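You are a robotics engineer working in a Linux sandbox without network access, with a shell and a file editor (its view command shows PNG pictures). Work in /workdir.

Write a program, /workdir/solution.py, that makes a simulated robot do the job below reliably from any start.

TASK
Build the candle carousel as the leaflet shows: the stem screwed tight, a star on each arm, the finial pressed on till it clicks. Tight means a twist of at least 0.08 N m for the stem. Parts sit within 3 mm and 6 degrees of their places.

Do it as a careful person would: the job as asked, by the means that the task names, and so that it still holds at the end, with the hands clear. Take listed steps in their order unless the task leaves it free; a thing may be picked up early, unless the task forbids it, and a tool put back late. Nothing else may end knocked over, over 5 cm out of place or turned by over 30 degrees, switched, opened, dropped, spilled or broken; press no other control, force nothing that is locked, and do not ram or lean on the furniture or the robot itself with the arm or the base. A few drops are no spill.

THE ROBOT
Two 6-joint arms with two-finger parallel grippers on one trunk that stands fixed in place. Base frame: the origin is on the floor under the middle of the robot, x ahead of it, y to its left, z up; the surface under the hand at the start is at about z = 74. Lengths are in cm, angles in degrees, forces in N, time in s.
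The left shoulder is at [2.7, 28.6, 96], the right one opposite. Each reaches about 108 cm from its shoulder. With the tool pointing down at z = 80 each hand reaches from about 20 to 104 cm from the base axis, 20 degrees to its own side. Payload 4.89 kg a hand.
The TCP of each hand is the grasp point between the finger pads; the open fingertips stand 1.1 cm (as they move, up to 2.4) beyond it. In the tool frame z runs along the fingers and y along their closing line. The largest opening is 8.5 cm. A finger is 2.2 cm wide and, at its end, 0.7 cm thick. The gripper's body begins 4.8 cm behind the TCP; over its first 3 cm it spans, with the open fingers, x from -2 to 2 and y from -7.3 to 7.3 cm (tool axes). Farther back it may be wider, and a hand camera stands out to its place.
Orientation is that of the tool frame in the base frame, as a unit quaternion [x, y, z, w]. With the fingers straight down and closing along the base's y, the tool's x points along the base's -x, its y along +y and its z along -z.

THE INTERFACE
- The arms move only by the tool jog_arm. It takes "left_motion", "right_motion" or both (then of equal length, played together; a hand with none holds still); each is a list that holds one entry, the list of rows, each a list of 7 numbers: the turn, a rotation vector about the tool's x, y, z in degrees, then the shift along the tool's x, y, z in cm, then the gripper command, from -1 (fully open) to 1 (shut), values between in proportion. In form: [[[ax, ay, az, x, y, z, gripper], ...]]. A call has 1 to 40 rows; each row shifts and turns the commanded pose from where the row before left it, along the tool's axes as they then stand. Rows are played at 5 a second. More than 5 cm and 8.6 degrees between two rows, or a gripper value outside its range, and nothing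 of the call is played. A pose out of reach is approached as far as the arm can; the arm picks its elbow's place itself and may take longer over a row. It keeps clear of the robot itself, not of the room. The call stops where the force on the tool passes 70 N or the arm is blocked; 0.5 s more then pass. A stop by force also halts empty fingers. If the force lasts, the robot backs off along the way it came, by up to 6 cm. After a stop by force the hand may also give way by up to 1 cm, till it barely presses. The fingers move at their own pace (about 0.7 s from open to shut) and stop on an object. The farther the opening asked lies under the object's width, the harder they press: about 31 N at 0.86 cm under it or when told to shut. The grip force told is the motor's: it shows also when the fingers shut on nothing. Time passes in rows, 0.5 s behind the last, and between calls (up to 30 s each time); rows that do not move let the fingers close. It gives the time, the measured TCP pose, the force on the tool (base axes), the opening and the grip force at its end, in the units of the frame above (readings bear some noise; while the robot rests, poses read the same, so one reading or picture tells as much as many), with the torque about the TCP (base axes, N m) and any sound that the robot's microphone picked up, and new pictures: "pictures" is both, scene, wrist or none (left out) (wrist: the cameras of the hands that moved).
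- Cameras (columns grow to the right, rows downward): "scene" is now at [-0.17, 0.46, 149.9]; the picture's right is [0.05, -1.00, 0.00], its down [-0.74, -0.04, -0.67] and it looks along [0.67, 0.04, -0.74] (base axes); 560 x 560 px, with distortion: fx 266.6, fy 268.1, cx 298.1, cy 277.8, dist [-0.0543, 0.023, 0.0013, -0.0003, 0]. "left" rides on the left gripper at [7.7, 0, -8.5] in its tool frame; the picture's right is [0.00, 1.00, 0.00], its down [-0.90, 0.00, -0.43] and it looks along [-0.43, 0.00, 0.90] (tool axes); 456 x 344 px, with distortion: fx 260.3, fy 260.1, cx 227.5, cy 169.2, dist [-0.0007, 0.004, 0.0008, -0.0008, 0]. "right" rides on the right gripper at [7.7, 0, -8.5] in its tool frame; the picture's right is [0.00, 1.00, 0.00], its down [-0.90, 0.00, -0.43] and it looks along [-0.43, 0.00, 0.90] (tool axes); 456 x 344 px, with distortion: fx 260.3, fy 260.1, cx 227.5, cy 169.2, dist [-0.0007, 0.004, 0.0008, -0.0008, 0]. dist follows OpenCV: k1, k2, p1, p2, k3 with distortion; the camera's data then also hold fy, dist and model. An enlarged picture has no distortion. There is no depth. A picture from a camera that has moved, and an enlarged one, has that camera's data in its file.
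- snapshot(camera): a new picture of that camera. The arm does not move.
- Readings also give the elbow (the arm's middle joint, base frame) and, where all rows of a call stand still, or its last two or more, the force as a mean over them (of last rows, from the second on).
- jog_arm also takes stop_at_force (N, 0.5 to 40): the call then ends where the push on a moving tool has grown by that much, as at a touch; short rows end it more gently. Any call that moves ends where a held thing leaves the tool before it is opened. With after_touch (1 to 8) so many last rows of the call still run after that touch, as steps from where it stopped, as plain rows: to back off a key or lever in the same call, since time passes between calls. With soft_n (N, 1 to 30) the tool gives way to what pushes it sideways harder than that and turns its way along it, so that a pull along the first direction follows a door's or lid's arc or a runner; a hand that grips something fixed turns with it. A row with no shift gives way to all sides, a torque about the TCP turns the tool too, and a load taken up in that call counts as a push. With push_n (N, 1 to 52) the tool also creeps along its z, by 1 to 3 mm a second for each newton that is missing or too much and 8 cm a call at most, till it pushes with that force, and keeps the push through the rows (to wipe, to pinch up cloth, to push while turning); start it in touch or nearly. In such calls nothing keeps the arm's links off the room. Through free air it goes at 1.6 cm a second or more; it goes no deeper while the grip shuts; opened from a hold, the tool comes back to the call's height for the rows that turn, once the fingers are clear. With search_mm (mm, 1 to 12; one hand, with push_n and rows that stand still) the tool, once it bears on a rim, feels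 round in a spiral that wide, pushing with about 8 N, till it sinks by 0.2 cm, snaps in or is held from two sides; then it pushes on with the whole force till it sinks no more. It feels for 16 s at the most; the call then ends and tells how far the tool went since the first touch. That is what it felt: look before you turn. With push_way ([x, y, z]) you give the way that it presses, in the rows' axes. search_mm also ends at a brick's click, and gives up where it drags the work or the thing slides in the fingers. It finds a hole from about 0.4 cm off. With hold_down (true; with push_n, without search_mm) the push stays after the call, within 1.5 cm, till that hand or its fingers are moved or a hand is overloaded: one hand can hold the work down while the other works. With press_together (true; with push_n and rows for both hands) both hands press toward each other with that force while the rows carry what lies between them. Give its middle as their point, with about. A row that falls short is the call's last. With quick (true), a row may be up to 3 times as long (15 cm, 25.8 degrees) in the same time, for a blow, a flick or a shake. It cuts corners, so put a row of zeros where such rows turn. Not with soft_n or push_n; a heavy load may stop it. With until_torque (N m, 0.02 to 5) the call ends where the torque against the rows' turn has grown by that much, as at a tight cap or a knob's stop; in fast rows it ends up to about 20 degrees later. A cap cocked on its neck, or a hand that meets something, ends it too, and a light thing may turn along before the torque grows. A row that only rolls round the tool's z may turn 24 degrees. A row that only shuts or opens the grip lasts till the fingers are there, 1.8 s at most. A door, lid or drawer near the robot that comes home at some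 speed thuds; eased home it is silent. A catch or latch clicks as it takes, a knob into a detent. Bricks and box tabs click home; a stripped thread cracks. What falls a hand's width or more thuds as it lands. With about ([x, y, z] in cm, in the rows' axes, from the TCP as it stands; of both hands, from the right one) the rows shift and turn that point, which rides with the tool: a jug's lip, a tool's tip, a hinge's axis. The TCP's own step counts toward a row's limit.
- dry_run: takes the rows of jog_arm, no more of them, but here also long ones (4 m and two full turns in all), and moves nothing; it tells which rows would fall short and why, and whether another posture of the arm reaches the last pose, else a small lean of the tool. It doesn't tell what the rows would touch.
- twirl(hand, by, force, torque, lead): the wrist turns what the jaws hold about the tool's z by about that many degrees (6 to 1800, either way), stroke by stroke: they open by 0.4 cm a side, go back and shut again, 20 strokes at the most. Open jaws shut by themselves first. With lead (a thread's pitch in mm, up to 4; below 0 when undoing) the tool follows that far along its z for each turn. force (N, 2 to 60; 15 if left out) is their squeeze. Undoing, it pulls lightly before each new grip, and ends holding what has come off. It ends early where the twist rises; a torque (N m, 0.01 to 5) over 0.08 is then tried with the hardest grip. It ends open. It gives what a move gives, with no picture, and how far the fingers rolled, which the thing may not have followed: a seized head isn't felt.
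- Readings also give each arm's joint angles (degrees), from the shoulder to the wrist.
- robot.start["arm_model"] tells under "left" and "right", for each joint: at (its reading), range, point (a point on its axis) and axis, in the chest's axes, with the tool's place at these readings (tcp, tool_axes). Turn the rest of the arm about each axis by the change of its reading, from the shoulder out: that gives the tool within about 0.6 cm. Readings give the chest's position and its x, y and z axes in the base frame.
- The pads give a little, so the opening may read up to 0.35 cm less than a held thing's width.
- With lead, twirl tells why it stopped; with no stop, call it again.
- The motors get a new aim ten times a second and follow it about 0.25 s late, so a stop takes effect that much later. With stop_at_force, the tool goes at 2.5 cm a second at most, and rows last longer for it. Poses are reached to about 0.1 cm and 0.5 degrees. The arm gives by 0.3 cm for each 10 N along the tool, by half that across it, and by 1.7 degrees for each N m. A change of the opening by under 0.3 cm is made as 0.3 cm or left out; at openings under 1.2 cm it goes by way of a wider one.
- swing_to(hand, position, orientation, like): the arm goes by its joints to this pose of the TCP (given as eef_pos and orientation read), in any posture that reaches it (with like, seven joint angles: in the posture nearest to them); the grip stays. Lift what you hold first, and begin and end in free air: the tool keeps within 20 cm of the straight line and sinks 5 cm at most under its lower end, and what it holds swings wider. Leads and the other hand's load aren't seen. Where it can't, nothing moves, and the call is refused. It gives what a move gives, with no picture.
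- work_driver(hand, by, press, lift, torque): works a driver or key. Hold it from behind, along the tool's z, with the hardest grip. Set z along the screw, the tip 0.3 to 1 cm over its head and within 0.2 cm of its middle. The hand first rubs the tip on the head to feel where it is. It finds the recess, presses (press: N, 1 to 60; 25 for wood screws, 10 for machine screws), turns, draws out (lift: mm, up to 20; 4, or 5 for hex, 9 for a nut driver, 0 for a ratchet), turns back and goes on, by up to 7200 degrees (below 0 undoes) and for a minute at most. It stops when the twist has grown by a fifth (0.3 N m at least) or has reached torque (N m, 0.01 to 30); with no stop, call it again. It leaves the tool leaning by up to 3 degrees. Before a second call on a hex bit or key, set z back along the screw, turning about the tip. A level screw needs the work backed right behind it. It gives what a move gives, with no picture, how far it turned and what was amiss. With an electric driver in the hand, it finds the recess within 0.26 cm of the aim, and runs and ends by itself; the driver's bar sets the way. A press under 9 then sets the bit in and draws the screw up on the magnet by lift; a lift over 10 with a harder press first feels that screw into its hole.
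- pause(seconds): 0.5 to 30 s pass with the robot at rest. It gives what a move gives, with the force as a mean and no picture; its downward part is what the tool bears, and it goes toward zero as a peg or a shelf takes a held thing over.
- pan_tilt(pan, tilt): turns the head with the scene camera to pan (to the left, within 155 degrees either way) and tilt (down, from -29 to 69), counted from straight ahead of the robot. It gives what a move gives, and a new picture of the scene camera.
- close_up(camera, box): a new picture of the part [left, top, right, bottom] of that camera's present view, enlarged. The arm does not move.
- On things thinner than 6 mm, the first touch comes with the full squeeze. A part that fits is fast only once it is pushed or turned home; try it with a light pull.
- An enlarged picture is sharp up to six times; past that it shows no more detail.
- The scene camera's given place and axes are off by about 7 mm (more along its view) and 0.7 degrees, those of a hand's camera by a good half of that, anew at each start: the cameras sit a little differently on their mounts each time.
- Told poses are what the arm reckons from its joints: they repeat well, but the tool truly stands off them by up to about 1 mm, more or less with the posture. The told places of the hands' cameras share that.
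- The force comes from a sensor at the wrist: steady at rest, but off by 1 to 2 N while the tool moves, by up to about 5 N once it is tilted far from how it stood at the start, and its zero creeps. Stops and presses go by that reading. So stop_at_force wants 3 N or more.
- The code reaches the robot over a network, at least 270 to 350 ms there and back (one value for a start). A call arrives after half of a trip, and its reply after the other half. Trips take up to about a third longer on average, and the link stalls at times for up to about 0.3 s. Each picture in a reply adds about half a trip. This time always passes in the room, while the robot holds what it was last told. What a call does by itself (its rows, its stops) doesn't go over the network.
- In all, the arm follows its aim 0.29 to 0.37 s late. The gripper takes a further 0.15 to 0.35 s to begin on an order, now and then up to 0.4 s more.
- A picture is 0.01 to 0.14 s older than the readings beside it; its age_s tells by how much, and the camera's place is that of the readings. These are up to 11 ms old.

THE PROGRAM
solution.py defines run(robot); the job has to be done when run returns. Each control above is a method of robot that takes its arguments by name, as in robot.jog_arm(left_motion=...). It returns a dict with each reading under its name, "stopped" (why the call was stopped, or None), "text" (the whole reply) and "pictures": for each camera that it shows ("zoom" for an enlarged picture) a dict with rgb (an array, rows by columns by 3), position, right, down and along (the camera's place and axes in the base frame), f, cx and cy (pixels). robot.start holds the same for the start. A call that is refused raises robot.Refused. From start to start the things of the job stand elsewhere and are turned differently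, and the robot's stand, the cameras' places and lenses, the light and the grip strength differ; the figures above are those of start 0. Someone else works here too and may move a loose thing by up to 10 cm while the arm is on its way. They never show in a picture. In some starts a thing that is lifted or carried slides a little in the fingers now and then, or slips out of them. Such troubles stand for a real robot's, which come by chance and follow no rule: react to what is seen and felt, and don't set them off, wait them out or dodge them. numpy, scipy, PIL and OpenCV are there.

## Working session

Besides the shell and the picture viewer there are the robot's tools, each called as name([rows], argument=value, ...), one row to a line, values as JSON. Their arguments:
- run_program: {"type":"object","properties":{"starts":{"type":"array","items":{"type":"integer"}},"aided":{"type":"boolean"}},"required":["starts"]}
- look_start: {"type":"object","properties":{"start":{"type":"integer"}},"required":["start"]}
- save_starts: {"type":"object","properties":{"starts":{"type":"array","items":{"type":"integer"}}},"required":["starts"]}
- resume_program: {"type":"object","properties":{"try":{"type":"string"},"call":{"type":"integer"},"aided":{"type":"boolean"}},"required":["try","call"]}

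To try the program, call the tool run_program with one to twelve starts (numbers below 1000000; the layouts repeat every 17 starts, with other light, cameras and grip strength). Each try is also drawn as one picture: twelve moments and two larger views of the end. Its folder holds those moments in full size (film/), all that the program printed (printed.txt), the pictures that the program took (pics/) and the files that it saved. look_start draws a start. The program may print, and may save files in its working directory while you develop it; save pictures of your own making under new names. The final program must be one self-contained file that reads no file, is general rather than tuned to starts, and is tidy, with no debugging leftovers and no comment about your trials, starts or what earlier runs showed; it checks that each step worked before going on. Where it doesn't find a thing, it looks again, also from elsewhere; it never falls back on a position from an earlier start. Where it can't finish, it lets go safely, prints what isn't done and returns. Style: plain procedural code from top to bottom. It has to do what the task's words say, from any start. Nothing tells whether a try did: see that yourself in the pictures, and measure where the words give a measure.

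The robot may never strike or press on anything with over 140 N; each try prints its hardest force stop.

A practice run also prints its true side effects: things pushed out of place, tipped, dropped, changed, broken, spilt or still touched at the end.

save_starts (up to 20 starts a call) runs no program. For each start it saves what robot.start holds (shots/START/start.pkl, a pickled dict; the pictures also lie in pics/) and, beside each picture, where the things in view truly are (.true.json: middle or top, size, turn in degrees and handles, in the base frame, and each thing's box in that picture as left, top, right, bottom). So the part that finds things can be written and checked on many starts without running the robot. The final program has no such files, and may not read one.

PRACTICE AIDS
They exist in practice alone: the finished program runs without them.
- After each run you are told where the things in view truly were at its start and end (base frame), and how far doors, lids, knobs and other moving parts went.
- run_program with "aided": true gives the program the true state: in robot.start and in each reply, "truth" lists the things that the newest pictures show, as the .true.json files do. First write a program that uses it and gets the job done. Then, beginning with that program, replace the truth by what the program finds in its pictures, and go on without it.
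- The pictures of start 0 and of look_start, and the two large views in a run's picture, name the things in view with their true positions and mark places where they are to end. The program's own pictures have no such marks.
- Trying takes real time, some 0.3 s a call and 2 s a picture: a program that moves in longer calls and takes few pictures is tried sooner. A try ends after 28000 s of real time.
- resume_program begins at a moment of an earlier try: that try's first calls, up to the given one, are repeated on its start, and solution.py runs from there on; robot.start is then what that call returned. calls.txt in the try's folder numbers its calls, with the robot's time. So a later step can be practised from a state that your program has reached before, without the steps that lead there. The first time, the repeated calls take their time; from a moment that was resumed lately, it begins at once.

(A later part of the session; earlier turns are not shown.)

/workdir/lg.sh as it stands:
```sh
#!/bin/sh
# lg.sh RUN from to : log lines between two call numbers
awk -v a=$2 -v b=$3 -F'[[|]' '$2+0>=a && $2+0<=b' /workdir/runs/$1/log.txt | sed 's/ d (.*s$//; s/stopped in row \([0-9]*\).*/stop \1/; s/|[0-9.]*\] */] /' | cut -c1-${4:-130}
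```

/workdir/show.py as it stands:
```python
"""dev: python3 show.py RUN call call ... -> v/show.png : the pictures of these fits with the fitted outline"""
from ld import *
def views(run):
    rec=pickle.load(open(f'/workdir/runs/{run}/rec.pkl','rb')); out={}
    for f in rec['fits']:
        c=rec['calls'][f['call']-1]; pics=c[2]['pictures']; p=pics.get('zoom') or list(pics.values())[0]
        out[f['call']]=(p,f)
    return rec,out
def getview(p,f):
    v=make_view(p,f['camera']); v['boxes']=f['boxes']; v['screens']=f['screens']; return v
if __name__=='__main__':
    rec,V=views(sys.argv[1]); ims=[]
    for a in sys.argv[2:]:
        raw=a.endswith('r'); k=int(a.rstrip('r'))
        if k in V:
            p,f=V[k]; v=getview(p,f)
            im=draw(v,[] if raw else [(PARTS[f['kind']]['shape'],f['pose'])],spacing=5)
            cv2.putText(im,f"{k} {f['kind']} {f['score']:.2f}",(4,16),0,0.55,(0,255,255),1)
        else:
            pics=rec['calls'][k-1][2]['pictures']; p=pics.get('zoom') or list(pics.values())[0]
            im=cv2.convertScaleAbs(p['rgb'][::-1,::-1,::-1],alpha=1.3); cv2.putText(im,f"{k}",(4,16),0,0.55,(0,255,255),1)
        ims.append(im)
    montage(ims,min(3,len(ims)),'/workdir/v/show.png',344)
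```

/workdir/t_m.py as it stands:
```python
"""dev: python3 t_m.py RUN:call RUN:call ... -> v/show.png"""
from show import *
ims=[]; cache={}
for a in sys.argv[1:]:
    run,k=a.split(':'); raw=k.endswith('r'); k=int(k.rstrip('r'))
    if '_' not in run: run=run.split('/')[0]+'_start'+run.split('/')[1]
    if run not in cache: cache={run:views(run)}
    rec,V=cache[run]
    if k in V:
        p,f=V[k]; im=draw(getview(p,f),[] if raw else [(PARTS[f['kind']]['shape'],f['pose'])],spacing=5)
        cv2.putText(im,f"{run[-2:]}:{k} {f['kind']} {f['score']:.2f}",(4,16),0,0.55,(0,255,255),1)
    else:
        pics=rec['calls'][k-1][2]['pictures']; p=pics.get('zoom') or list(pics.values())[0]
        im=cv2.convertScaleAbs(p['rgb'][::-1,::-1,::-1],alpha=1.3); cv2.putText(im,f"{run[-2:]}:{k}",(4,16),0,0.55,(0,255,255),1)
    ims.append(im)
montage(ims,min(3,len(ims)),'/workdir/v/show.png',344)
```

run_program(starts=[69,70,71,72,73,74], aided=true)

```text
start 69: the program ran to its end; ended at 954 s after 412 calls; force stops 0; side effects: none; picture: runs/029_start69/film.png
truly, at the start (base frame, cm): carousel base middle [87.9, -5.4, 75.3], turned -94.0 degrees; red tea light middle [72.3, -13.8, 74.7], turned 173.0 degrees; red tea light middle [85.0, -19.2, 74.7], turned -149.0 degrees; red tea light middle [83.7, -28.8, 74.7], turned 174.0 degrees; three-armed crown middle [89.6, 23.4, 76.1], turned -111.0 degrees; star charm middle [94.5, -18.7, 78.9], turned 180.0 degrees; star charm middle [94.4, -25.7, 78.9], turned 180.0 degrees; star charm middle [94.4, -32.7, 78.9], turned 180.0 degrees; fan wheel middle [95.3, 34.1, 76.4], turned -111.0 degrees; stem middle [87.5, 13.5, 82.7], turned 159.0 degrees; finial middle [94.0, -41.5, 75.3], turned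 -171.0 degrees; star stand middle [94.6, -25.7, 77.6], turned -90.0 degrees; peg board middle [91.4, 23.8, 75.4], turned -111.0 degrees
truly, at the end (base frame, cm): carousel base middle [71.3, -2.2, 75.3], turned -94.0 degrees; red tea light middle [68.8, -5.8, 75.6], turned -176.0 degrees; red tea light middle [69.4, 1.8, 75.6], turned -169.0 degrees; red tea light middle [75.7, -2.5, 75.6], turned -160.0 degrees; three-armed crown middle [69.7, -2.0, 86.5], turned -94.0 degrees; star charm middle [64.8, -1.7, 84.7], turned 174.0 degrees; star charm middle [74.2, -8.0, 84.7], turned -64.0 degrees; star charm middle [74.9, 3.3, 84.7], turned 57.0 degrees; fan wheel middle [95.3, 34.1, 76.4], turned -111.0 degrees; stem middle [71.3, -2.2, 83.2], turned 153.0 degrees; finial middle [94.0, -41.5, 75.3], turned -171.0 degrees; peg board middle [91.4, 23.8, 75.4], turned -111.0 degrees; star stand middle [94.6, -25.8, 77.6], turned -90.0 degrees
t=724.0 Setback: no grip on the star is in reach.
t=945.5 Not done: the fan, the finial
real 1712s

start 70: the program ran to its end; ended at 826 s after 339 calls; force stops 0; side effects: none; picture: runs/029_start70/film.png
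truly, at the start (base frame, cm): carousel base middle [87.7, -7.7, 75.3], turned -76.0 degrees; red tea light middle [73.9, -14.0, 74.7], turned -162.0 degrees; red tea light middle [76.3, -24.8, 74.7], turned 169.0 degrees; red tea light middle [83.9, -35.4, 74.7], turned 169.0 degrees; three-armed crown middle [92.4, 24.7, 76.1], turned -102.0 degrees; star charm middle [94.1, -24.4, 78.9], turned -169.0 degrees; star charm middle [95.4, -31.3, 78.9], turned -169.0 degrees; star charm middle [96.7, -38.2, 78.9], turned -169.0 degrees; fan wheel middle [96.3, 36.2, 76.4], turned -102.0 degrees; stem middle [91.9, 14.6, 82.7], turned 168.0 degrees; finial middle [76.0, -42.6, 75.3], turned 159.0 degrees; star stand middle [95.6, -31.3, 77.6], turned -79.0 degrees
truly, at the end (base frame, cm): carousel base middle [71.3, -0.7, 75.3], turned -83.0 degrees; red tea light middle [75.5, -0.1, 75.6], turned -154.0 degrees; red tea light middle [69.5, -4.8, 75.6], turned -169.0 degrees; red tea light middle [68.6, 2.9, 75.6], turned 162.0 degrees; three-armed crown middle [69.7, -0.9, 86.5], turned -82.0 degrees; star charm middle [75.2, -5.8, 84.7], turned -52.0 degrees; star charm middle [64.7, -1.5, 84.7], turned -174.0 degrees; star charm middle [73.7, 5.4, 84.7], turned 67.0 degrees; fan wheel middle [96.3, 36.2, 76.4], turned -102.0 degrees; stem middle [71.3, -0.7, 83.2], turned 161.0 degrees; finial middle [76.0, -42.6, 75.3], turned 159.0 degrees; peg board middle [94.1, 25.4, 75.4], turned -102.0 degrees; star stand middle [95.6, -31.3, 77.6], turned -79.0 degrees
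t=817.3 Not done: the fan, the finial
real 1458s

start 71: the program ran to its end; ended at 542 s after 238 calls; force stops 0; side effects: none; picture: runs/029_start71/film.png
truly, at the start (base frame, cm): carousel base middle [85.6, -3.9, 75.3], turned -65.0 degrees; red tea light middle [75.8, -19.1, 74.7], turned 153.0 degrees; red tea light middle [76.1, -26.0, 74.7], turned 164.0 degrees; red tea light middle [75.8, -37.3, 74.7], turned -145.0 degrees; three-armed crown middle [89.3, 24.1, 76.1], turned -64.0 degrees; star charm middle [94.9, -27.5, 78.9], turned 167.0 degrees; star charm middle [93.4, -34.3, 78.9], turned 167.0 degrees; star charm middle [91.8, -41.1, 78.9], turned 167.0 degrees; fan wheel middle [85.6, 35.6, 76.4], turned -64.0 degrees; stem middle [95.1, 15.8, 82.7], turned -154.0 degrees; finial middle [71.4, -31.2, 75.3], turned -178.0 degrees; star stand middle [93.5, -34.3, 77.6], turned -103.0 degrees
truly, at the end (base frame, cm): carousel base middle [71.2, -2.0, 75.3], turned -66.0 degrees; red tea light middle [67.6, 0.6, 75.6], turned 147.0 degrees; red tea light middle [75.1, -0.2, 75.6], turned 159.0 degrees; red tea light middle [70.7, -6.3, 75.6], turned -105.0 degrees; three-armed crown middle [69.8, -2.6, 86.5], turned -66.0 degrees; star charm middle [90.6, -21.9, 74.8], turned -154.0 degrees; star charm middle [93.3, -27.9, 75.5], turned -114.0 degrees; star charm middle [91.8, -35.1, 75.6], turned -166.0 degrees; fan wheel middle [85.6, 35.6, 76.4], turned -64.0 degrees; stem middle [71.2, -2.0, 83.2], turned -160.0 degrees; finial middle [71.4, -31.2, 75.3], turned -178.0 degrees; peg board middle [90.3, 25.7, 75.4], turned -64.0 degrees; star stand middle [93.5, -34.4, 77.6], turned -103.0 degrees
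t=403.7 Setback: no grip on the star is in reach.
t=461.2 Setback: no grip on the star is in reach.
t=531.5 Setback: no grip on the star is in reach.
t=531.5 Not done: the stars, the fan, the finial
real 913s

start 72: the program ran to its end; ended at 1064 s after 429 calls; force stops 0; side effects: none; picture: runs/029_start72/film.png
truly, at the start (base frame, cm): carousel base middle [88.6, -3.5, 75.3], turned -77.0 degrees; red tea light middle [71.6, -14.9, 74.7], turned -145.0 degrees; red tea light middle [80.8, -27.4, 74.7], turned -163.0 degrees; red tea light middle [71.5, -32.4, 74.7], turned 154.0 degrees; three-armed crown middle [82.1, 21.2, 76.1], turned -100.0 degrees; star charm middle [95.3, -22.2, 78.9], turned 177.0 degrees; star charm middle [94.9, -29.2, 78.9], turned 177.0 degrees; star charm middle [94.5, -36.2, 78.9], turned 177.0 degrees; fan wheel middle [85.7, 32.8, 76.4], turned -100.0 degrees; stem middle [82.0, 11.1, 82.7], turned 170.0 degrees; finial middle [87.3, -45.9, 75.3], turned 148.0 degrees; peg board middle [83.9, 22.0, 75.4], turned -100.0 degrees
truly, at the end (base frame, cm): carousel base middle [71.2, -2.0, 75.3], turned -77.0 degrees; red tea light middle [69.9, -6.2, 75.6], turned -132.0 degrees; red tea light middle [75.4, -1.0, 75.6], turned -141.0 degrees; red tea light middle [68.1, 1.2, 75.6], turned 153.0 degrees; three-armed crown middle [69.6, -2.4, 86.6], turned -77.0 degrees; star charm middle [89.9, -25.4, 75.3], turned 2.0 degrees; star charm middle [73.0, 4.2, 84.3], turned 73.0 degrees; star charm middle [91.3, -32.5, 75.1], turned -176.0 degrees; fan wheel middle [85.7, 32.8, 76.4], turned -100.0 degrees; stem middle [71.2, -2.0, 83.2], turned 154.0 degrees; finial middle [87.3, -45.9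, 75.3], turned 148.0 degrees; peg board middle [83.9, 22.0, 75.4], turned -100.0 degrees; star stand middle [94.6, -27.1, 77.6], turned -95.0 degrees
t=473.4 Setback: no grip on the star is in reach.
t=773.1 Setback: no grip on the star is in reach.
t=882.8 Setback: the star was not where the fingers came down.
t=944.4 Setback: the star was not where the fingers came down.
t=1053.7 Setback: no grip on the star is in reach.
t=1053.7 Not done: the stars, the fan, the finial
real 1866s

start 73: the program ran to its end; ended at 670 s after 253 calls; force stops 0; side effects: none; picture: runs/029_start73/film.png
truly, at the start (base frame, cm): carousel base middle [88.8, -4.8, 75.3], turned -83.0 degrees; red tea light middle [72.6, -10.1, 74.7], turned 165.0 degrees; red tea light middle [73.0, -23.8, 74.7], turned 178.0 degrees; red tea light middle [81.2, -31.6, 74.7], turned -180.0 degrees; three-armed crown middle [75.7, 20.8, 76.1], turned -96.0 degrees; star charm middle [91.3, -23.2, 78.9], turned -178.0 degrees; star charm middle [91.5, -30.2, 78.9], turned -178.0 degrees; star charm middle [91.8, -37.2, 78.9], turned -178.0 degrees; fan wheel middle [78.5, 32.6, 76.4], turned -96.0 degrees; stem middle [76.2, 10.7, 82.7], turned 174.0 degrees; finial middle [78.6, -44.1, 75.3], turned 157.0 degrees; peg board middle [77.4, 21.6, 75.4], turned -96.0 degrees
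truly, at the end (base frame, cm): carousel base middle [71.8, -0.2, 75.3], turned -83.0 degrees; red tea light middle [69.2, 3.4, 75.6], turned 82.0 degrees; red tea light middle [70.1, -4.2, 75.6], turned -160.0 degrees; red tea light middle [76.1, 0.3, 75.6], turned -158.0 degrees; three-armed crown middle [70.2, -0.4, 86.5], turned -83.0 degrees; star charm middle [91.3, -23.2, 78.9], turned -178.0 degrees; star charm middle [91.5, -30.2, 78.9], turned -178.0 degrees; star charm middle [84.9, -39.1, 74.8], turned 121.0 degrees; fan wheel middle [78.5, 32.6, 76.4], turned -96.0 degrees; stem middle [71.8, -0.2, 83.2], turned 166.0 degrees; finial middle [78.6, -44.1, 75.3], turned 157.0 degrees; peg board middle [77.4, 21.6, 75.4], turned -96.0 degrees; star stand middle [91.7, -30.2, 77.6], turned -88.0 degrees
t=447.1 Setback: the star was not where the fingers came down.
t=492.0 Setback: the star was not where the fingers came down.
t=546.5 Setback: the star was not where the fingers came down.
t=598.9 Setback: the star was not where the fingers came down.
t=658.2 Setback: the star was not where the fingers came down.
t=658.2 Not done: the stars, the fan, the finial
real 1095s

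start 74: the program ran to its end; ended at 713 s after 274 calls; force stops 0; side effects: none; picture: runs/029_start74/film.png
truly, at the start (base frame, cm): carousel base middle [87.1, -4.4, 75.3], turned -65.0 degrees; red tea light middle [81.9, -18.1, 74.7], turned -161.0 degrees; red tea light middle [77.0, -24.5, 74.7], turned -174.0 degrees; red tea light middle [84.0, -24.6, 74.7], turned -158.0 degrees; three-armed crown middle [82.8, 19.8, 76.1], turned -96.0 degrees; star charm middle [93.8, -28.7, 78.9], turned -175.0 degrees; star charm middle [94.5, -35.6, 78.9], turned -175.0 degrees; star charm middle [95.1, -42.6, 78.9], turned -175.0 degrees; fan wheel middle [85.7, 31.5, 76.4], turned -96.0 degrees; stem middle [83.3, 9.6, 82.7], turned 174.0 degrees; finial middle [77.0, -29.3, 75.3], turned 168.0 degrees; peg board middle [84.5, 20.6, 75.4], turned -96.0 degrees; star stand middle [94.6, -35.6, 77.6], turned -85.0 degrees
truly, at the end (base frame, cm): carousel base middle [71.1, -1.9, 75.3], turned -65.0 degrees; red tea light middle [70.7, -6.3, 75.6], turned -137.0 degrees; red tea light middle [67.5, 0.7, 75.6], turned -120.0 degrees; red tea light middle [75.1, 0.0, 75.6], turned -118.0 degrees; three-armed crown middle [69.7, -2.5, 86.5], turned -65.0 degrees; star charm middle [91.1, -28.1, 75.1], turned -171.0 degrees; star charm middle [87.9, -28.8, 74.8], turned -93.0 degrees; star charm middle [93.3, -42.5, 77.7], turned -158.0 degrees; fan wheel middle [85.7, 31.5, 76.4], turned -96.0 degrees; stem middle [71.1, -1.9, 83.2], turned 171.0 degrees; finial middle [77.0, -29.3, 75.3], turned 168.0 degrees; peg board middle [84.5, 20.6, 75.4], turned -96.0 degrees; star stand middle [94.6, -35.6, 77.6], turned -85.0 degrees
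t=578.0 Setback: no grip on the star is in reach.
t=659.2 Setback: the star was not where the fingers came down.
t=705.0 Setback: the star was not where the fingers came down.
t=705.0 Not done: the stars, the fan, the finial
real 1155s
```

```bash
cd /workdir; for s in 69 70 71 72 73 74; do echo "== $s"; awk '/FORCED/{f=1} f' runs/029_start$s/log.txt | grep -E "FORCED|left the tool|PRINT|lay_out|any_grip|choose_hand|set_fingers 0.0 -> [0-9.]*[1-9]|\] search_place (\(|None)|sight star.*tilt [5-9][0-9]" | grep -v slipped | sed 's/|[0-9.]*\] */] /; s/ d (.*s$//; s/PRINT Setback: //' | cut -c1-110 | uniq | head -48; done
```

```text
== 69
[201] FORCED DROP star move 3 (94.28 -32.88 85.65) yaw -160.5 tilt 165.0
[210] choose_hand right
[214] set_fingers 0.0 -> 1.15 F(0.3 0.3 0.1)
[218] FORCED DROP star travel 4 (89.87 -30.11 85.68) yaw -171.8 tilt 166.9
[233] search_place (92.70 -31.71 75.73) yaw 171.7 tilt 55.1 right
[233] choose_hand None
[233] any_grip star att (-6 1 12 6) w 0.3 at (2.94 0.54 -0.28)
[236] sight star 0.62 (92.67 -31.73 75.70) yaw 171.8 tilt 55.2
[237] set_fingers 0.0 -> 0.32 F(0.9 0.0 0.5)
[247] search_place (70.28 -21.93 74.57) yaw 176.3 tilt 71.7 right
[247] lay_out (70.28 -21.93 74.57) yaw 176.3 tilt 71.7
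[247] choose_hand right
[250] sight star 0.59 (70.30 -21.93 74.57) yaw 176.1 tilt 71.8
[251] set_fingers 0.0 -> 1.25 F(-0.1 -0.1 0.8)
[275] set_fingers 0.0 -> 1.12 F(0.3 -0.6 0.6)
[285] choose_hand right
[289] set_fingers 0.0 -> 1.15 F(0.1 1.8 0.5)
[293] FORCED DROP star travel 1 (87.88 -23.28 85.59) yaw -160.6 tilt 164.6
[306] search_place (88.35 -30.98 74.97) yaw 68.7 tilt 91.8 right
[306] choose_hand None
[306] any_grip none
[306] lay_out (88.35 -30.98 74.97) yaw 68.7 tilt 91.8
[306] choose_hand None
[306] no grip on the star is in reach.
[312] choose_hand right
[317] set_fingers 0.0 -> 1.15 F(-0.7 1.2 -0.2)
[383] search_place (88.36 -31.00 74.94) yaw 55.1 tilt 91.6 right
[383] choose_hand right
[386] sight star 0.61 (88.40 -30.93 74.95) yaw 58.7 tilt 91.6
[387] set_fingers 0.0 -> 1.25 F(0.9 0.2 -0.8)
[409] PRINT Not done: the fan, the finial
== 70
[165] FORCED DROP star travel 2 (92.59 -36.86 85.61) yaw -165.5 tilt 166.4
[180] search_place (89.37 -48.02 74.54) yaw -118.9 tilt 78.0 right
[180] choose_hand right
[183] sight star 0.58 (89.35 -48.03 74.59) yaw -118.5 tilt 77.8
[184] set_fingers 0.0 -> 1.17 F(2.3 0.3 -0.2)
[208] set_fingers 0.0 -> 1.17 F(0.5 0.0 -0.1)
[218] choose_hand right
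[222] set_fingers 0.0 -> 1.2 F(0.7 -2.4 0.2)
[226] FORCED DROP star travel 3 (87.27 -26.90 85.63) yaw -160.1 tilt 164.8
[239] search_place (90.78 -12.41 74.94) yaw -165.3 tilt 92.9 right
[239] choose_hand None
[239] any_grip star att (11 0 0 -0) w 1.2 at (-1.72 -0.01 0.61)
[242] sight star 0.55 (90.80 -12.42 74.89) yaw -165.2 tilt 92.9
[243] set_fingers 0.0 -> 1.25 F(-0.3 -0.5 0.2)
[253] search_place (70.19 -21.88 74.96) yaw -167.0 tilt 92.9 right
[253] lay_out (70.19 -21.88 74.96) yaw -167.0 tilt 92.9
[253] choose_hand right
[256] sight star 0.55 (70.17 -21.88 74.86) yaw -166.4 tilt 92.8
[257] set_fingers 0.0 -> 1.25 F(-2.3 1.1 1.0)
[282] set_fingers 0.0 -> 1.17 F(0.2 0.0 -0.1)
[294] choose_hand right
[298] set_fingers 0.0 -> 1.2 F(0.3 -1.6 -0.3)
[300] FORCED DROP star move 1 (93.91 -24.44 85.19) yaw -179.1 tilt 164.9
[309] choose_hand right
[314] set_fingers 0.0 -> 1.17 F(1.1 -1.4 -0.9)
[336] PRINT Not done: the fan, the finial
== 71
[163] FORCED DROP star travel 2 (87.70 -38.03 85.66) yaw 172.1 tilt 166.1
[178] search_place (92.12 -33.70 75.80) yaw -165.0 tilt 77.5 right
[178] choose_hand None
[178] any_grip none
[178] lay_out (92.12 -33.70 75.80) yaw -165.0 tilt 77.5
[178] choose_hand None
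[178] no grip on the star is in reach.
[182] choose_hand right
[186] set_fingers 0.0 -> 1.15 F(-0.9 0.0 0.5)
[190] FORCED DROP star travel 2 (89.44 -31.09 85.62) yaw 177.7 tilt 166.3
[205] search_place (92.13 -33.73 75.80) yaw -165.5 tilt 77.6 right
[205] choose_hand None
[205] any_grip none
[205] lay_out (92.13 -33.73 75.80) yaw -165.5 tilt 77.6
[205] choose_hand None
[205] no grip on the star is in reach.
[211] choose_hand right
[216] set_fingers 0.0 -> 1.15 F(-0.7 -0.4 0.2)
[220] FORCED DROP star travel 1 (91.17 -25.41 85.51) yaw -175.5 tilt 165.5
[235] search_place (92.12 -33.72 75.81) yaw -164.8 tilt 77.5 right
[235] choose_hand None
[235] any_grip none
[235] lay_out (92.12 -33.72 75.81) yaw -164.8 tilt 77.5
[235] choose_hand None
[235] no grip on the star is in reach.
[235] PRINT Not done: the stars, the fan, the finial
== 72
[176] FORCED DROP star travel 3 (90.07 -33.44 85.75) yaw 169.8 tilt 166.4
[191] search_place (94.12 -34.69 75.76) yaw 176.1 tilt 63.4 right
[191] choose_hand None
[191] any_grip none
[191] lay_out (94.12 -34.69 75.76) yaw 176.1 tilt 63.4
[191] choose_hand None
[191] no grip on the star is in reach.
[195] choose_hand right
[199] set_fingers 0.0 -> 1.21 F(0.2 0.0 1.6)
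[200] jog_arm r (94.84 -29.34 85.68) F (-0.2 -0.4 0.9) gap 0.0 stopped in row 6 (right hand): the held thing l
[209] choose_hand right
[213] set_fingers 0.0 -> 1.17 F(-0.1 0.0 2.0)
[217] FORCED DROP star travel 3 (90.46 -26.18 85.67) yaw 177.6 tilt 166.3
[232] search_place (93.77 -27.79 75.71) yaw 175.1 tilt 55.8 right
[232] choose_hand None
[232] any_grip star att (1 -19 -1 -10) w 0.3 at (3.05 0.00 -0.53)
[235] sight star 0.57 (93.76 -27.81 75.76) yaw 174.6 tilt 55.8
[237] set_fingers 0.0 -> 0.29 F(-0.8 -0.2 5.8)
[238] jog_arm r (69.83 -22.26 79.42) F (0.2 -0.2 1.9) gap 0.0 stopped in row 25 (right hand): the held thing l
[251] search_place (76.05 -23.96 74.57) yaw 177.0 tilt 71.8 right
[251] choose_hand right
[254] sight star 0.63 (76.04 -23.96 74.55) yaw 177.0 tilt 71.8
[255] set_fingers 0.0 -> 1.23 F(0.0 0.6 0.2)
[276] set_fingers 0.0 -> 1.17 F(0.0 -0.1 2.2)
[288] choose_hand right
[293] set_fingers 0.0 -> 1.21 F(0.3 0.3 2.1)
[297] FORCED DROP star travel 1 (88.49 -20.19 85.55) yaw -171.0 tilt 165.2
[310] search_place (94.13 -34.72 75.75) yaw 175.8 tilt 63.3 right
[310] choose_hand None
[310] any_grip none
[310] lay_out (94.13 -34.72 75.75) yaw 175.8 tilt 63.3
[310] choose_hand None
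[310] no grip on the star is in reach.
[365] search_place (94.12 -34.67 75.71) yaw 176.6 tilt 63.3 right
[365] choose_hand None
[365] any_grip star att (-3 -12 -3 10) w 0.3 at (3.15 0.00 -0.78)
[368] the star was not where the fingers came down.
[379] search_place None right
[385] search_place (93.05 -33.01 75.73) yaw 173.4 tilt 61.3 right
[385] choose_hand None
[385] any_grip star att (-3 -44 1 12) w 0.3 at (3.15 -0.00 -1.42)
[388] the star was not where the fingers came down.
[395] search_place None right
[401] search_place (92.99 -32.30 75.70) yaw 176.3 tilt 58.4 right
[401] choose_hand None
[401] any_grip star att (3 -7 -19 -3) w 0.3 at (3.08 -0.58 -0.54)
[404] sight star 0.48 (92.79 -32.16 75.78) yaw 179.7 tilt 58.4
[406] set_fingers 0.0 -> 0.33 F(1.1 -0.2 1.5)
== 73
[159] FORCED DROP star travel 1 (88.14 -35.85 85.68) yaw -162.5 tilt 166.1
[174] search_place (87.31 -42.84 74.97) yaw 106.8 tilt 92.5 right
[174] choose_hand right
[177] sight star 0.61 (87.28 -42.83 74.89) yaw 107.6 tilt 92.4
[180] the star was not where the fingers came down.
[191] search_place (87.25 -42.73 74.96) yaw 107.8 tilt 92.9 right
[191] choose_hand right
[194] sight star 0.61 (87.21 -42.76 74.91) yaw 108.4 tilt 92.9
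[195] jog_arm r (88.64 -44.78 77.61) F (0.9 0.6 1.1) gap 0.0 stopped in row 1 (right hand): the held thing lef
[197] the star was not where the fingers came down.
[208] search_place (87.13 -42.69 74.96) yaw 107.5 tilt 92.9 right
[208] choose_hand right
[211] sight star 0.59 (87.12 -42.62 74.93) yaw 102.8 tilt 92.2
[215] the star was not where the fingers came down.
[226] search_place (86.98 -42.51 74.94) yaw 108.5 tilt 92.9 right
[226] choose_hand right
[229] sight star 0.60 (86.95 -42.49 74.92) yaw 108.9 tilt 92.8
[230] jog_arm r (88.28 -44.64 77.35) F (1.1 0.7 1.6) gap 0.0 stopped in row 1 (right hand): the held thing lef
[232] the star was not where the fingers came down.
[243] search_place (86.81 -41.95 74.98) yaw 87.8 tilt 92.8 right
[243] choose_hand None
[243] any_grip star att (-16 24 19 144) w 1.2 at (-2.30 0.08 1.98)
[246] sight star 0.55 (86.76 -41.87 74.91) yaw 82.7 tilt 92.2
[248] jog_arm r (87.90 -43.60 77.20) F (0.8 1.5 -0.2) gap 0.0 stopped in row 1 (right hand): the held thing le
[250] the star was not where the fingers came down.
[250] PRINT Not done: the stars, the fan, the finial
== 74
[159] FORCED DROP star travel 1 (91.12 -41.06 85.66) yaw 170.9 tilt 166.1
[174] search_place None right
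[180] search_place None right
[186] search_place None right
[189] search_place None left
[191] search_place None left
[198] search_place None right
[202] choose_hand right
[206] set_fingers 0.0 -> 1.24 F(-1.1 -0.9 0.4)
[210] FORCED DROP star travel 4 (89.67 -32.80 85.66) yaw 177.0 tilt 167.1
[225] search_place (88.05 -27.48 75.04) yaw -52.8 tilt 91.5 right
[225] choose_hand None
[225] any_grip none
[225] lay_out (88.05 -27.48 75.04) yaw -52.8 tilt 91.5
[225] choose_hand None
[225] no grip on the star is in reach.
[231] choose_hand right
[235] set_fingers 0.0 -> 1.24 F(0.2 -0.3 0.6)
[239] FORCED DROP star travel 2 (89.52 -27.08 85.66) yaw 179.2 tilt 166.3
[254] search_place (87.94 -27.48 75.00) yaw -54.9 tilt 91.5 right
[254] choose_hand right
[257] the star was not where the fingers came down.
[268] search_place (87.97 -27.47 74.94) yaw -65.8 tilt 92.0 right
[268] choose_hand None
[268] any_grip star att (-12 9 44 -77) w 1.2 at (-2.02 -0.04 -1.19)
[271] the star was not where the fingers came down.
[271] PRINT Not done: the stars, the fan, the finial
```

```bash
cd /workdir && ./lg.sh 029_start73 174 180 170; ./lg.sh 029_start73 191 196 170; ./lg.sh 029_start74 254 257 170;  ./lg.sh 029_start74 268 271 170; ./lg.sh 029_start72 365 368 170;./lg.sh 029_start72 385 388 170; ./lg.sh 029_start72 404 430 150; python3 t_m.py 029/73:174 029/73:177 029/73:194 029/73:246 029/71:174 029/72:365 029/74:170 029/74:254 029/69:306
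```

```text
[174] recognise star 0.54 (87.40 -42.76 74.82) yaw 107.0 tilt 92.8
[174] recognise star 0.54 (87.40 -42.76 74.83) yaw 107.1 tilt 92.7
[174] search_place star 0.52 (87.38 -42.89 74.89) yaw 133.6 tilt 92.9
[174] search_place star 0.55 (87.40 -42.76 74.82) yaw 108.1 tilt 92.8
[174] search_place (87.31 -42.84 74.97) yaw 106.8 tilt 92.5 right
[174] is_seated star False d (12.90 -48.60 -10.95) tilt 92.5 dyaw 39.9
[174] choose_grasp star att (-16 22 17 -37) lean 65
[174] choose_hand right
[177] sight star 0.61 (87.28 -42.83 74.89) yaw 107.6 tilt 92.4
[177] home_in miss (0.035 0.022 -0.065)
[178] set_fingers 0.0 -> 0.0 F(2.4 -1.4 8.6)
[179] set_fingers 2.7 -> 2.69 F(0.9 1.1 0.3)
[180] PRINT Setback: the star was not where the fingers came down.
[191] recognise star 0.56 (87.31 -42.66 74.84) yaw 105.4 tilt 92.6
[191] recognise star 0.56 (87.31 -42.66 74.84) yaw 106.5 tilt 92.6
[191] search_place star 0.52 (87.27 -42.79 74.90) yaw 134.2 tilt 92.8
[191] search_place star 0.56 (87.31 -42.66 74.84) yaw 106.7 tilt 92.7
[191] search_place (87.25 -42.73 74.96) yaw 107.8 tilt 92.9 right
[191] is_seated star False d (12.84 -48.49 -10.96) tilt 92.9 dyaw 40.9
[191] choose_grasp star att (-15 18 15 -38) lean 70
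[191] choose_hand right
[194] sight star 0.61 (87.21 -42.76 74.91) yaw 108.4 tilt 92.9
[194] home_in miss (-0.054 -0.024 -0.038)
[195] jog_arm r (88.64 -44.78 77.61) F (0.9 0.6 1.1) gap 0.0 stop 1
[195] set_fingers 0.0 -> 0.0 F(0.9 0.6 1.1)
[196] set_fingers 2.7 -> 2.69 F(1.0 0.8 0.0)
[254] recognise star 0.57 (88.06 -27.44 74.83) yaw -78.2 tilt 93.0
[254] recognise star 0.53 (88.05 -27.45 74.84) yaw -74.9 tilt 92.9
[254] search_place star 0.64 (87.96 -27.51 74.94) yaw -66.2 tilt 91.9
[254] search_place star 0.57 (88.06 -27.44 74.83) yaw -77.5 tilt 93.0
[254] search_place (87.94 -27.48 75.00) yaw -54.9 tilt 91.5 right
[254] is_seated star False d (16.15 -31.95 -10.91) tilt 91.5 dyaw -139.7
[254] choose_grasp star att (13 14 -40 69) lean 50
[254] choose_hand right
[256] jog_arm r (88.04 -24.88 76.98) F (2.1 -1.5 0.9) gap 2.72 stop 6
[257] PRINT Setback: the star was not where the fingers came down.
[268] recognise star 0.58 (88.03 -27.45 74.83) yaw -80.5 tilt 93.1
[268] recognise star 0.53 (88.02 -27.46 74.85) yaw -86.6 tilt 93.4
[268] search_place star 0.64 (87.97 -27.46 74.95) yaw -64.5 tilt 91.9
[268] search_place star 0.58 (88.03 -27.45 74.83) yaw -79.6 tilt 93.0
[268] search_place (87.97 -27.47 74.94) yaw -65.8 tilt 92.0 right
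[268] is_seated star False d (16.18 -31.93 -10.96) tilt 92.0 dyaw -150.6
[268] choose_grasp star none
[268] choose_hand None
[268] any_grip star att (-12 9 44 -77) w 1.2 at (-2.02 -0.04 -1.19)
[268] choose_grasp star att (15 7 -21 70) lean 70
[270] jog_arm r (87.95 -28.62 77.73) F (-3.5 1.0 -0.1) gap 2.75 stop 6
[271] PRINT Setback: the star was not where the fingers came down.
[271] PRINT Not done: the stars, the fan, the finial
[365] recognise star 0.60 (94.08 -34.71 75.78) yaw 177.5 tilt 63.5
[365] recognise star 0.55 (94.07 -34.71 75.78) yaw 177.6 tilt 63.8
[365] search_place star 0.65 (94.11 -34.67 75.70) yaw 176.4 tilt 64.0
[365] search_place star 0.60 (94.08 -34.71 75.78) yaw 177.5 tilt 63.5
[365] search_place (94.12 -34.67 75.71) yaw 176.6 tilt 63.3 right
[365] is_seated star False d (29.15 -31.18 -10.10) tilt 63.3 dyaw -17.0
[365] choose_grasp star none
[365] choose_hand None
[365] any_grip star att (-3 -12 -3 10) w 0.3 at (3.15 0.00 -0.78)
[365] choose_grasp star att (6 8 -0 2) lean 55
[367] jog_arm r (92.05 -34.76 78.67) F (0.4 0.0 1.5) gap 1.8 stop 6
[368] PRINT Setback: the star was not where the fingers came down.
[385] recognise star 0.57 (93.12 -32.99 75.74) yaw 174.7 tilt 60.8
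[385] recognise star 0.51 (93.05 -33.03 75.78) yaw 175.6 tilt 61.4
[385] search_place star 0.62 (93.04 -33.00 75.73) yaw 174.6 tilt 61.6
[385] search_place star 0.57 (93.12 -32.99 75.75) yaw 174.8 tilt 60.8
[385] search_place (93.05 -33.01 75.73) yaw 173.4 tilt 61.3 right
[385] is_seated star False d (28.08 -29.51 -10.07) tilt 61.3 dyaw -20.1
[385] choose_grasp star none
[385] choose_hand None
[385] any_grip star att (-3 -44 1 12) w 0.3 at (3.15 -0.00 -1.42)
[385] choose_grasp star att (6 6 -0 4) lean 55
[387] jog_arm r (90.20 -33.10 78.29) F (-0.1 -0.3 4.0) gap 1.8 stop 6
[388] PRINT Setback: the star was not where the fingers came down.
[404] sight star 0.48 (92.79 -32.16 75.78) yaw 179.7 tilt 58.4
[405] home_in miss (-0.023 -0.055 -0.031)
[406] set_fingers 0.0 -> 0.33 F(1.1 -0.2 1.5)
[407] jog_arm r (90.60 -31.64 83.96) F (0.9 0.2 1.1) gap 0.0 stop 5
[408] set_fingers 1.3 -> 1.28 F(1.4 0.3 1.3)
[409] PRINT Setback: the star slipped out of the fingers.
[414] changed_places (94.4 -16.4) (89.6 -32.8) (90.4 -24.4) (93.2 -39.2) (98.8 -17.6)
[414] survey sta(93.7 -34.2) sta(94.4 -27.2) sta(95.1 -20.2) bas(71.2 -2.0) fan(85.6 32.4) fin(87.2 -46.0)
[416] recognise star 0.39 (95.09 -16.95 72.73) yaw 175.0 tilt 81.8
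[416] recognise star 0.15 (91.85 -17.54 75.57) yaw 175.1 tilt 91.0
[418] recognise star 0.16 (96.18 -19.29 71.80) yaw 175.1 tilt 82.2
[418] recognise star 0.13 (96.15 -19.28 71.81) yaw 175.1 tilt 82.1
[420] recognise star 0.02 (94.01 -17.85 73.74) yaw 174.9 tilt 82.3
[420] recognise star 0.01 (95.45 -18.49 72.52) yaw 175.0 tilt 82.3
[420] search_place star 0.15 (95.30 -18.80 72.56) yaw 175.1 tilt 82.5
[420] search_place star 0.02 (95.32 -18.73 72.60) yaw 175.0 tilt 82.4
[420] search_place None right
[422] recognise star 0.59 (92.29 -32.38 75.95) yaw 179.7 tilt 58.2
[422] recognise star 0.53 (92.26 -32.37 76.00) yaw -179.3 tilt 57.9
[424] recognise star 0.60 (92.57 -32.37 75.61) yaw -175.5 tilt 57.3
[424] recognise star 0.62 (92.43 -32.22 75.97) yaw -175.9 tilt 55.8
[426] recognise star 0.62 (92.49 -32.32 75.72) yaw -174.4 tilt 57.1
[426] recognise star 0.58 (92.50 -32.32 75.72) yaw -174.4 tilt 56.9
[426] search_place star 0.60 (92.57 -32.37 75.61) yaw -175.4 tilt 57.3
[426] search_place star 0.62 (92.49 -32.32 75.72) yaw -174.4 tilt 57.1
[426] search_place (92.52 -32.32 75.74) yaw -175.2 tilt 55.7 right
[426] is_seated star False d (27.55 -28.82 -10.07) tilt 55.7 dyaw -8.8
[426] choose_grasp star none
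[426] choose_hand None
[426] any_grip none
[426] lay_out (92.52 -32.32 75.74) yaw -175.2 tilt 55.7
[426] choose_grasp star none
[426] choose_hand None
[426] PRINT Setback: no grip on the star is in reach.
[426] PRINT Not done: the stars, the fan, the finial
```

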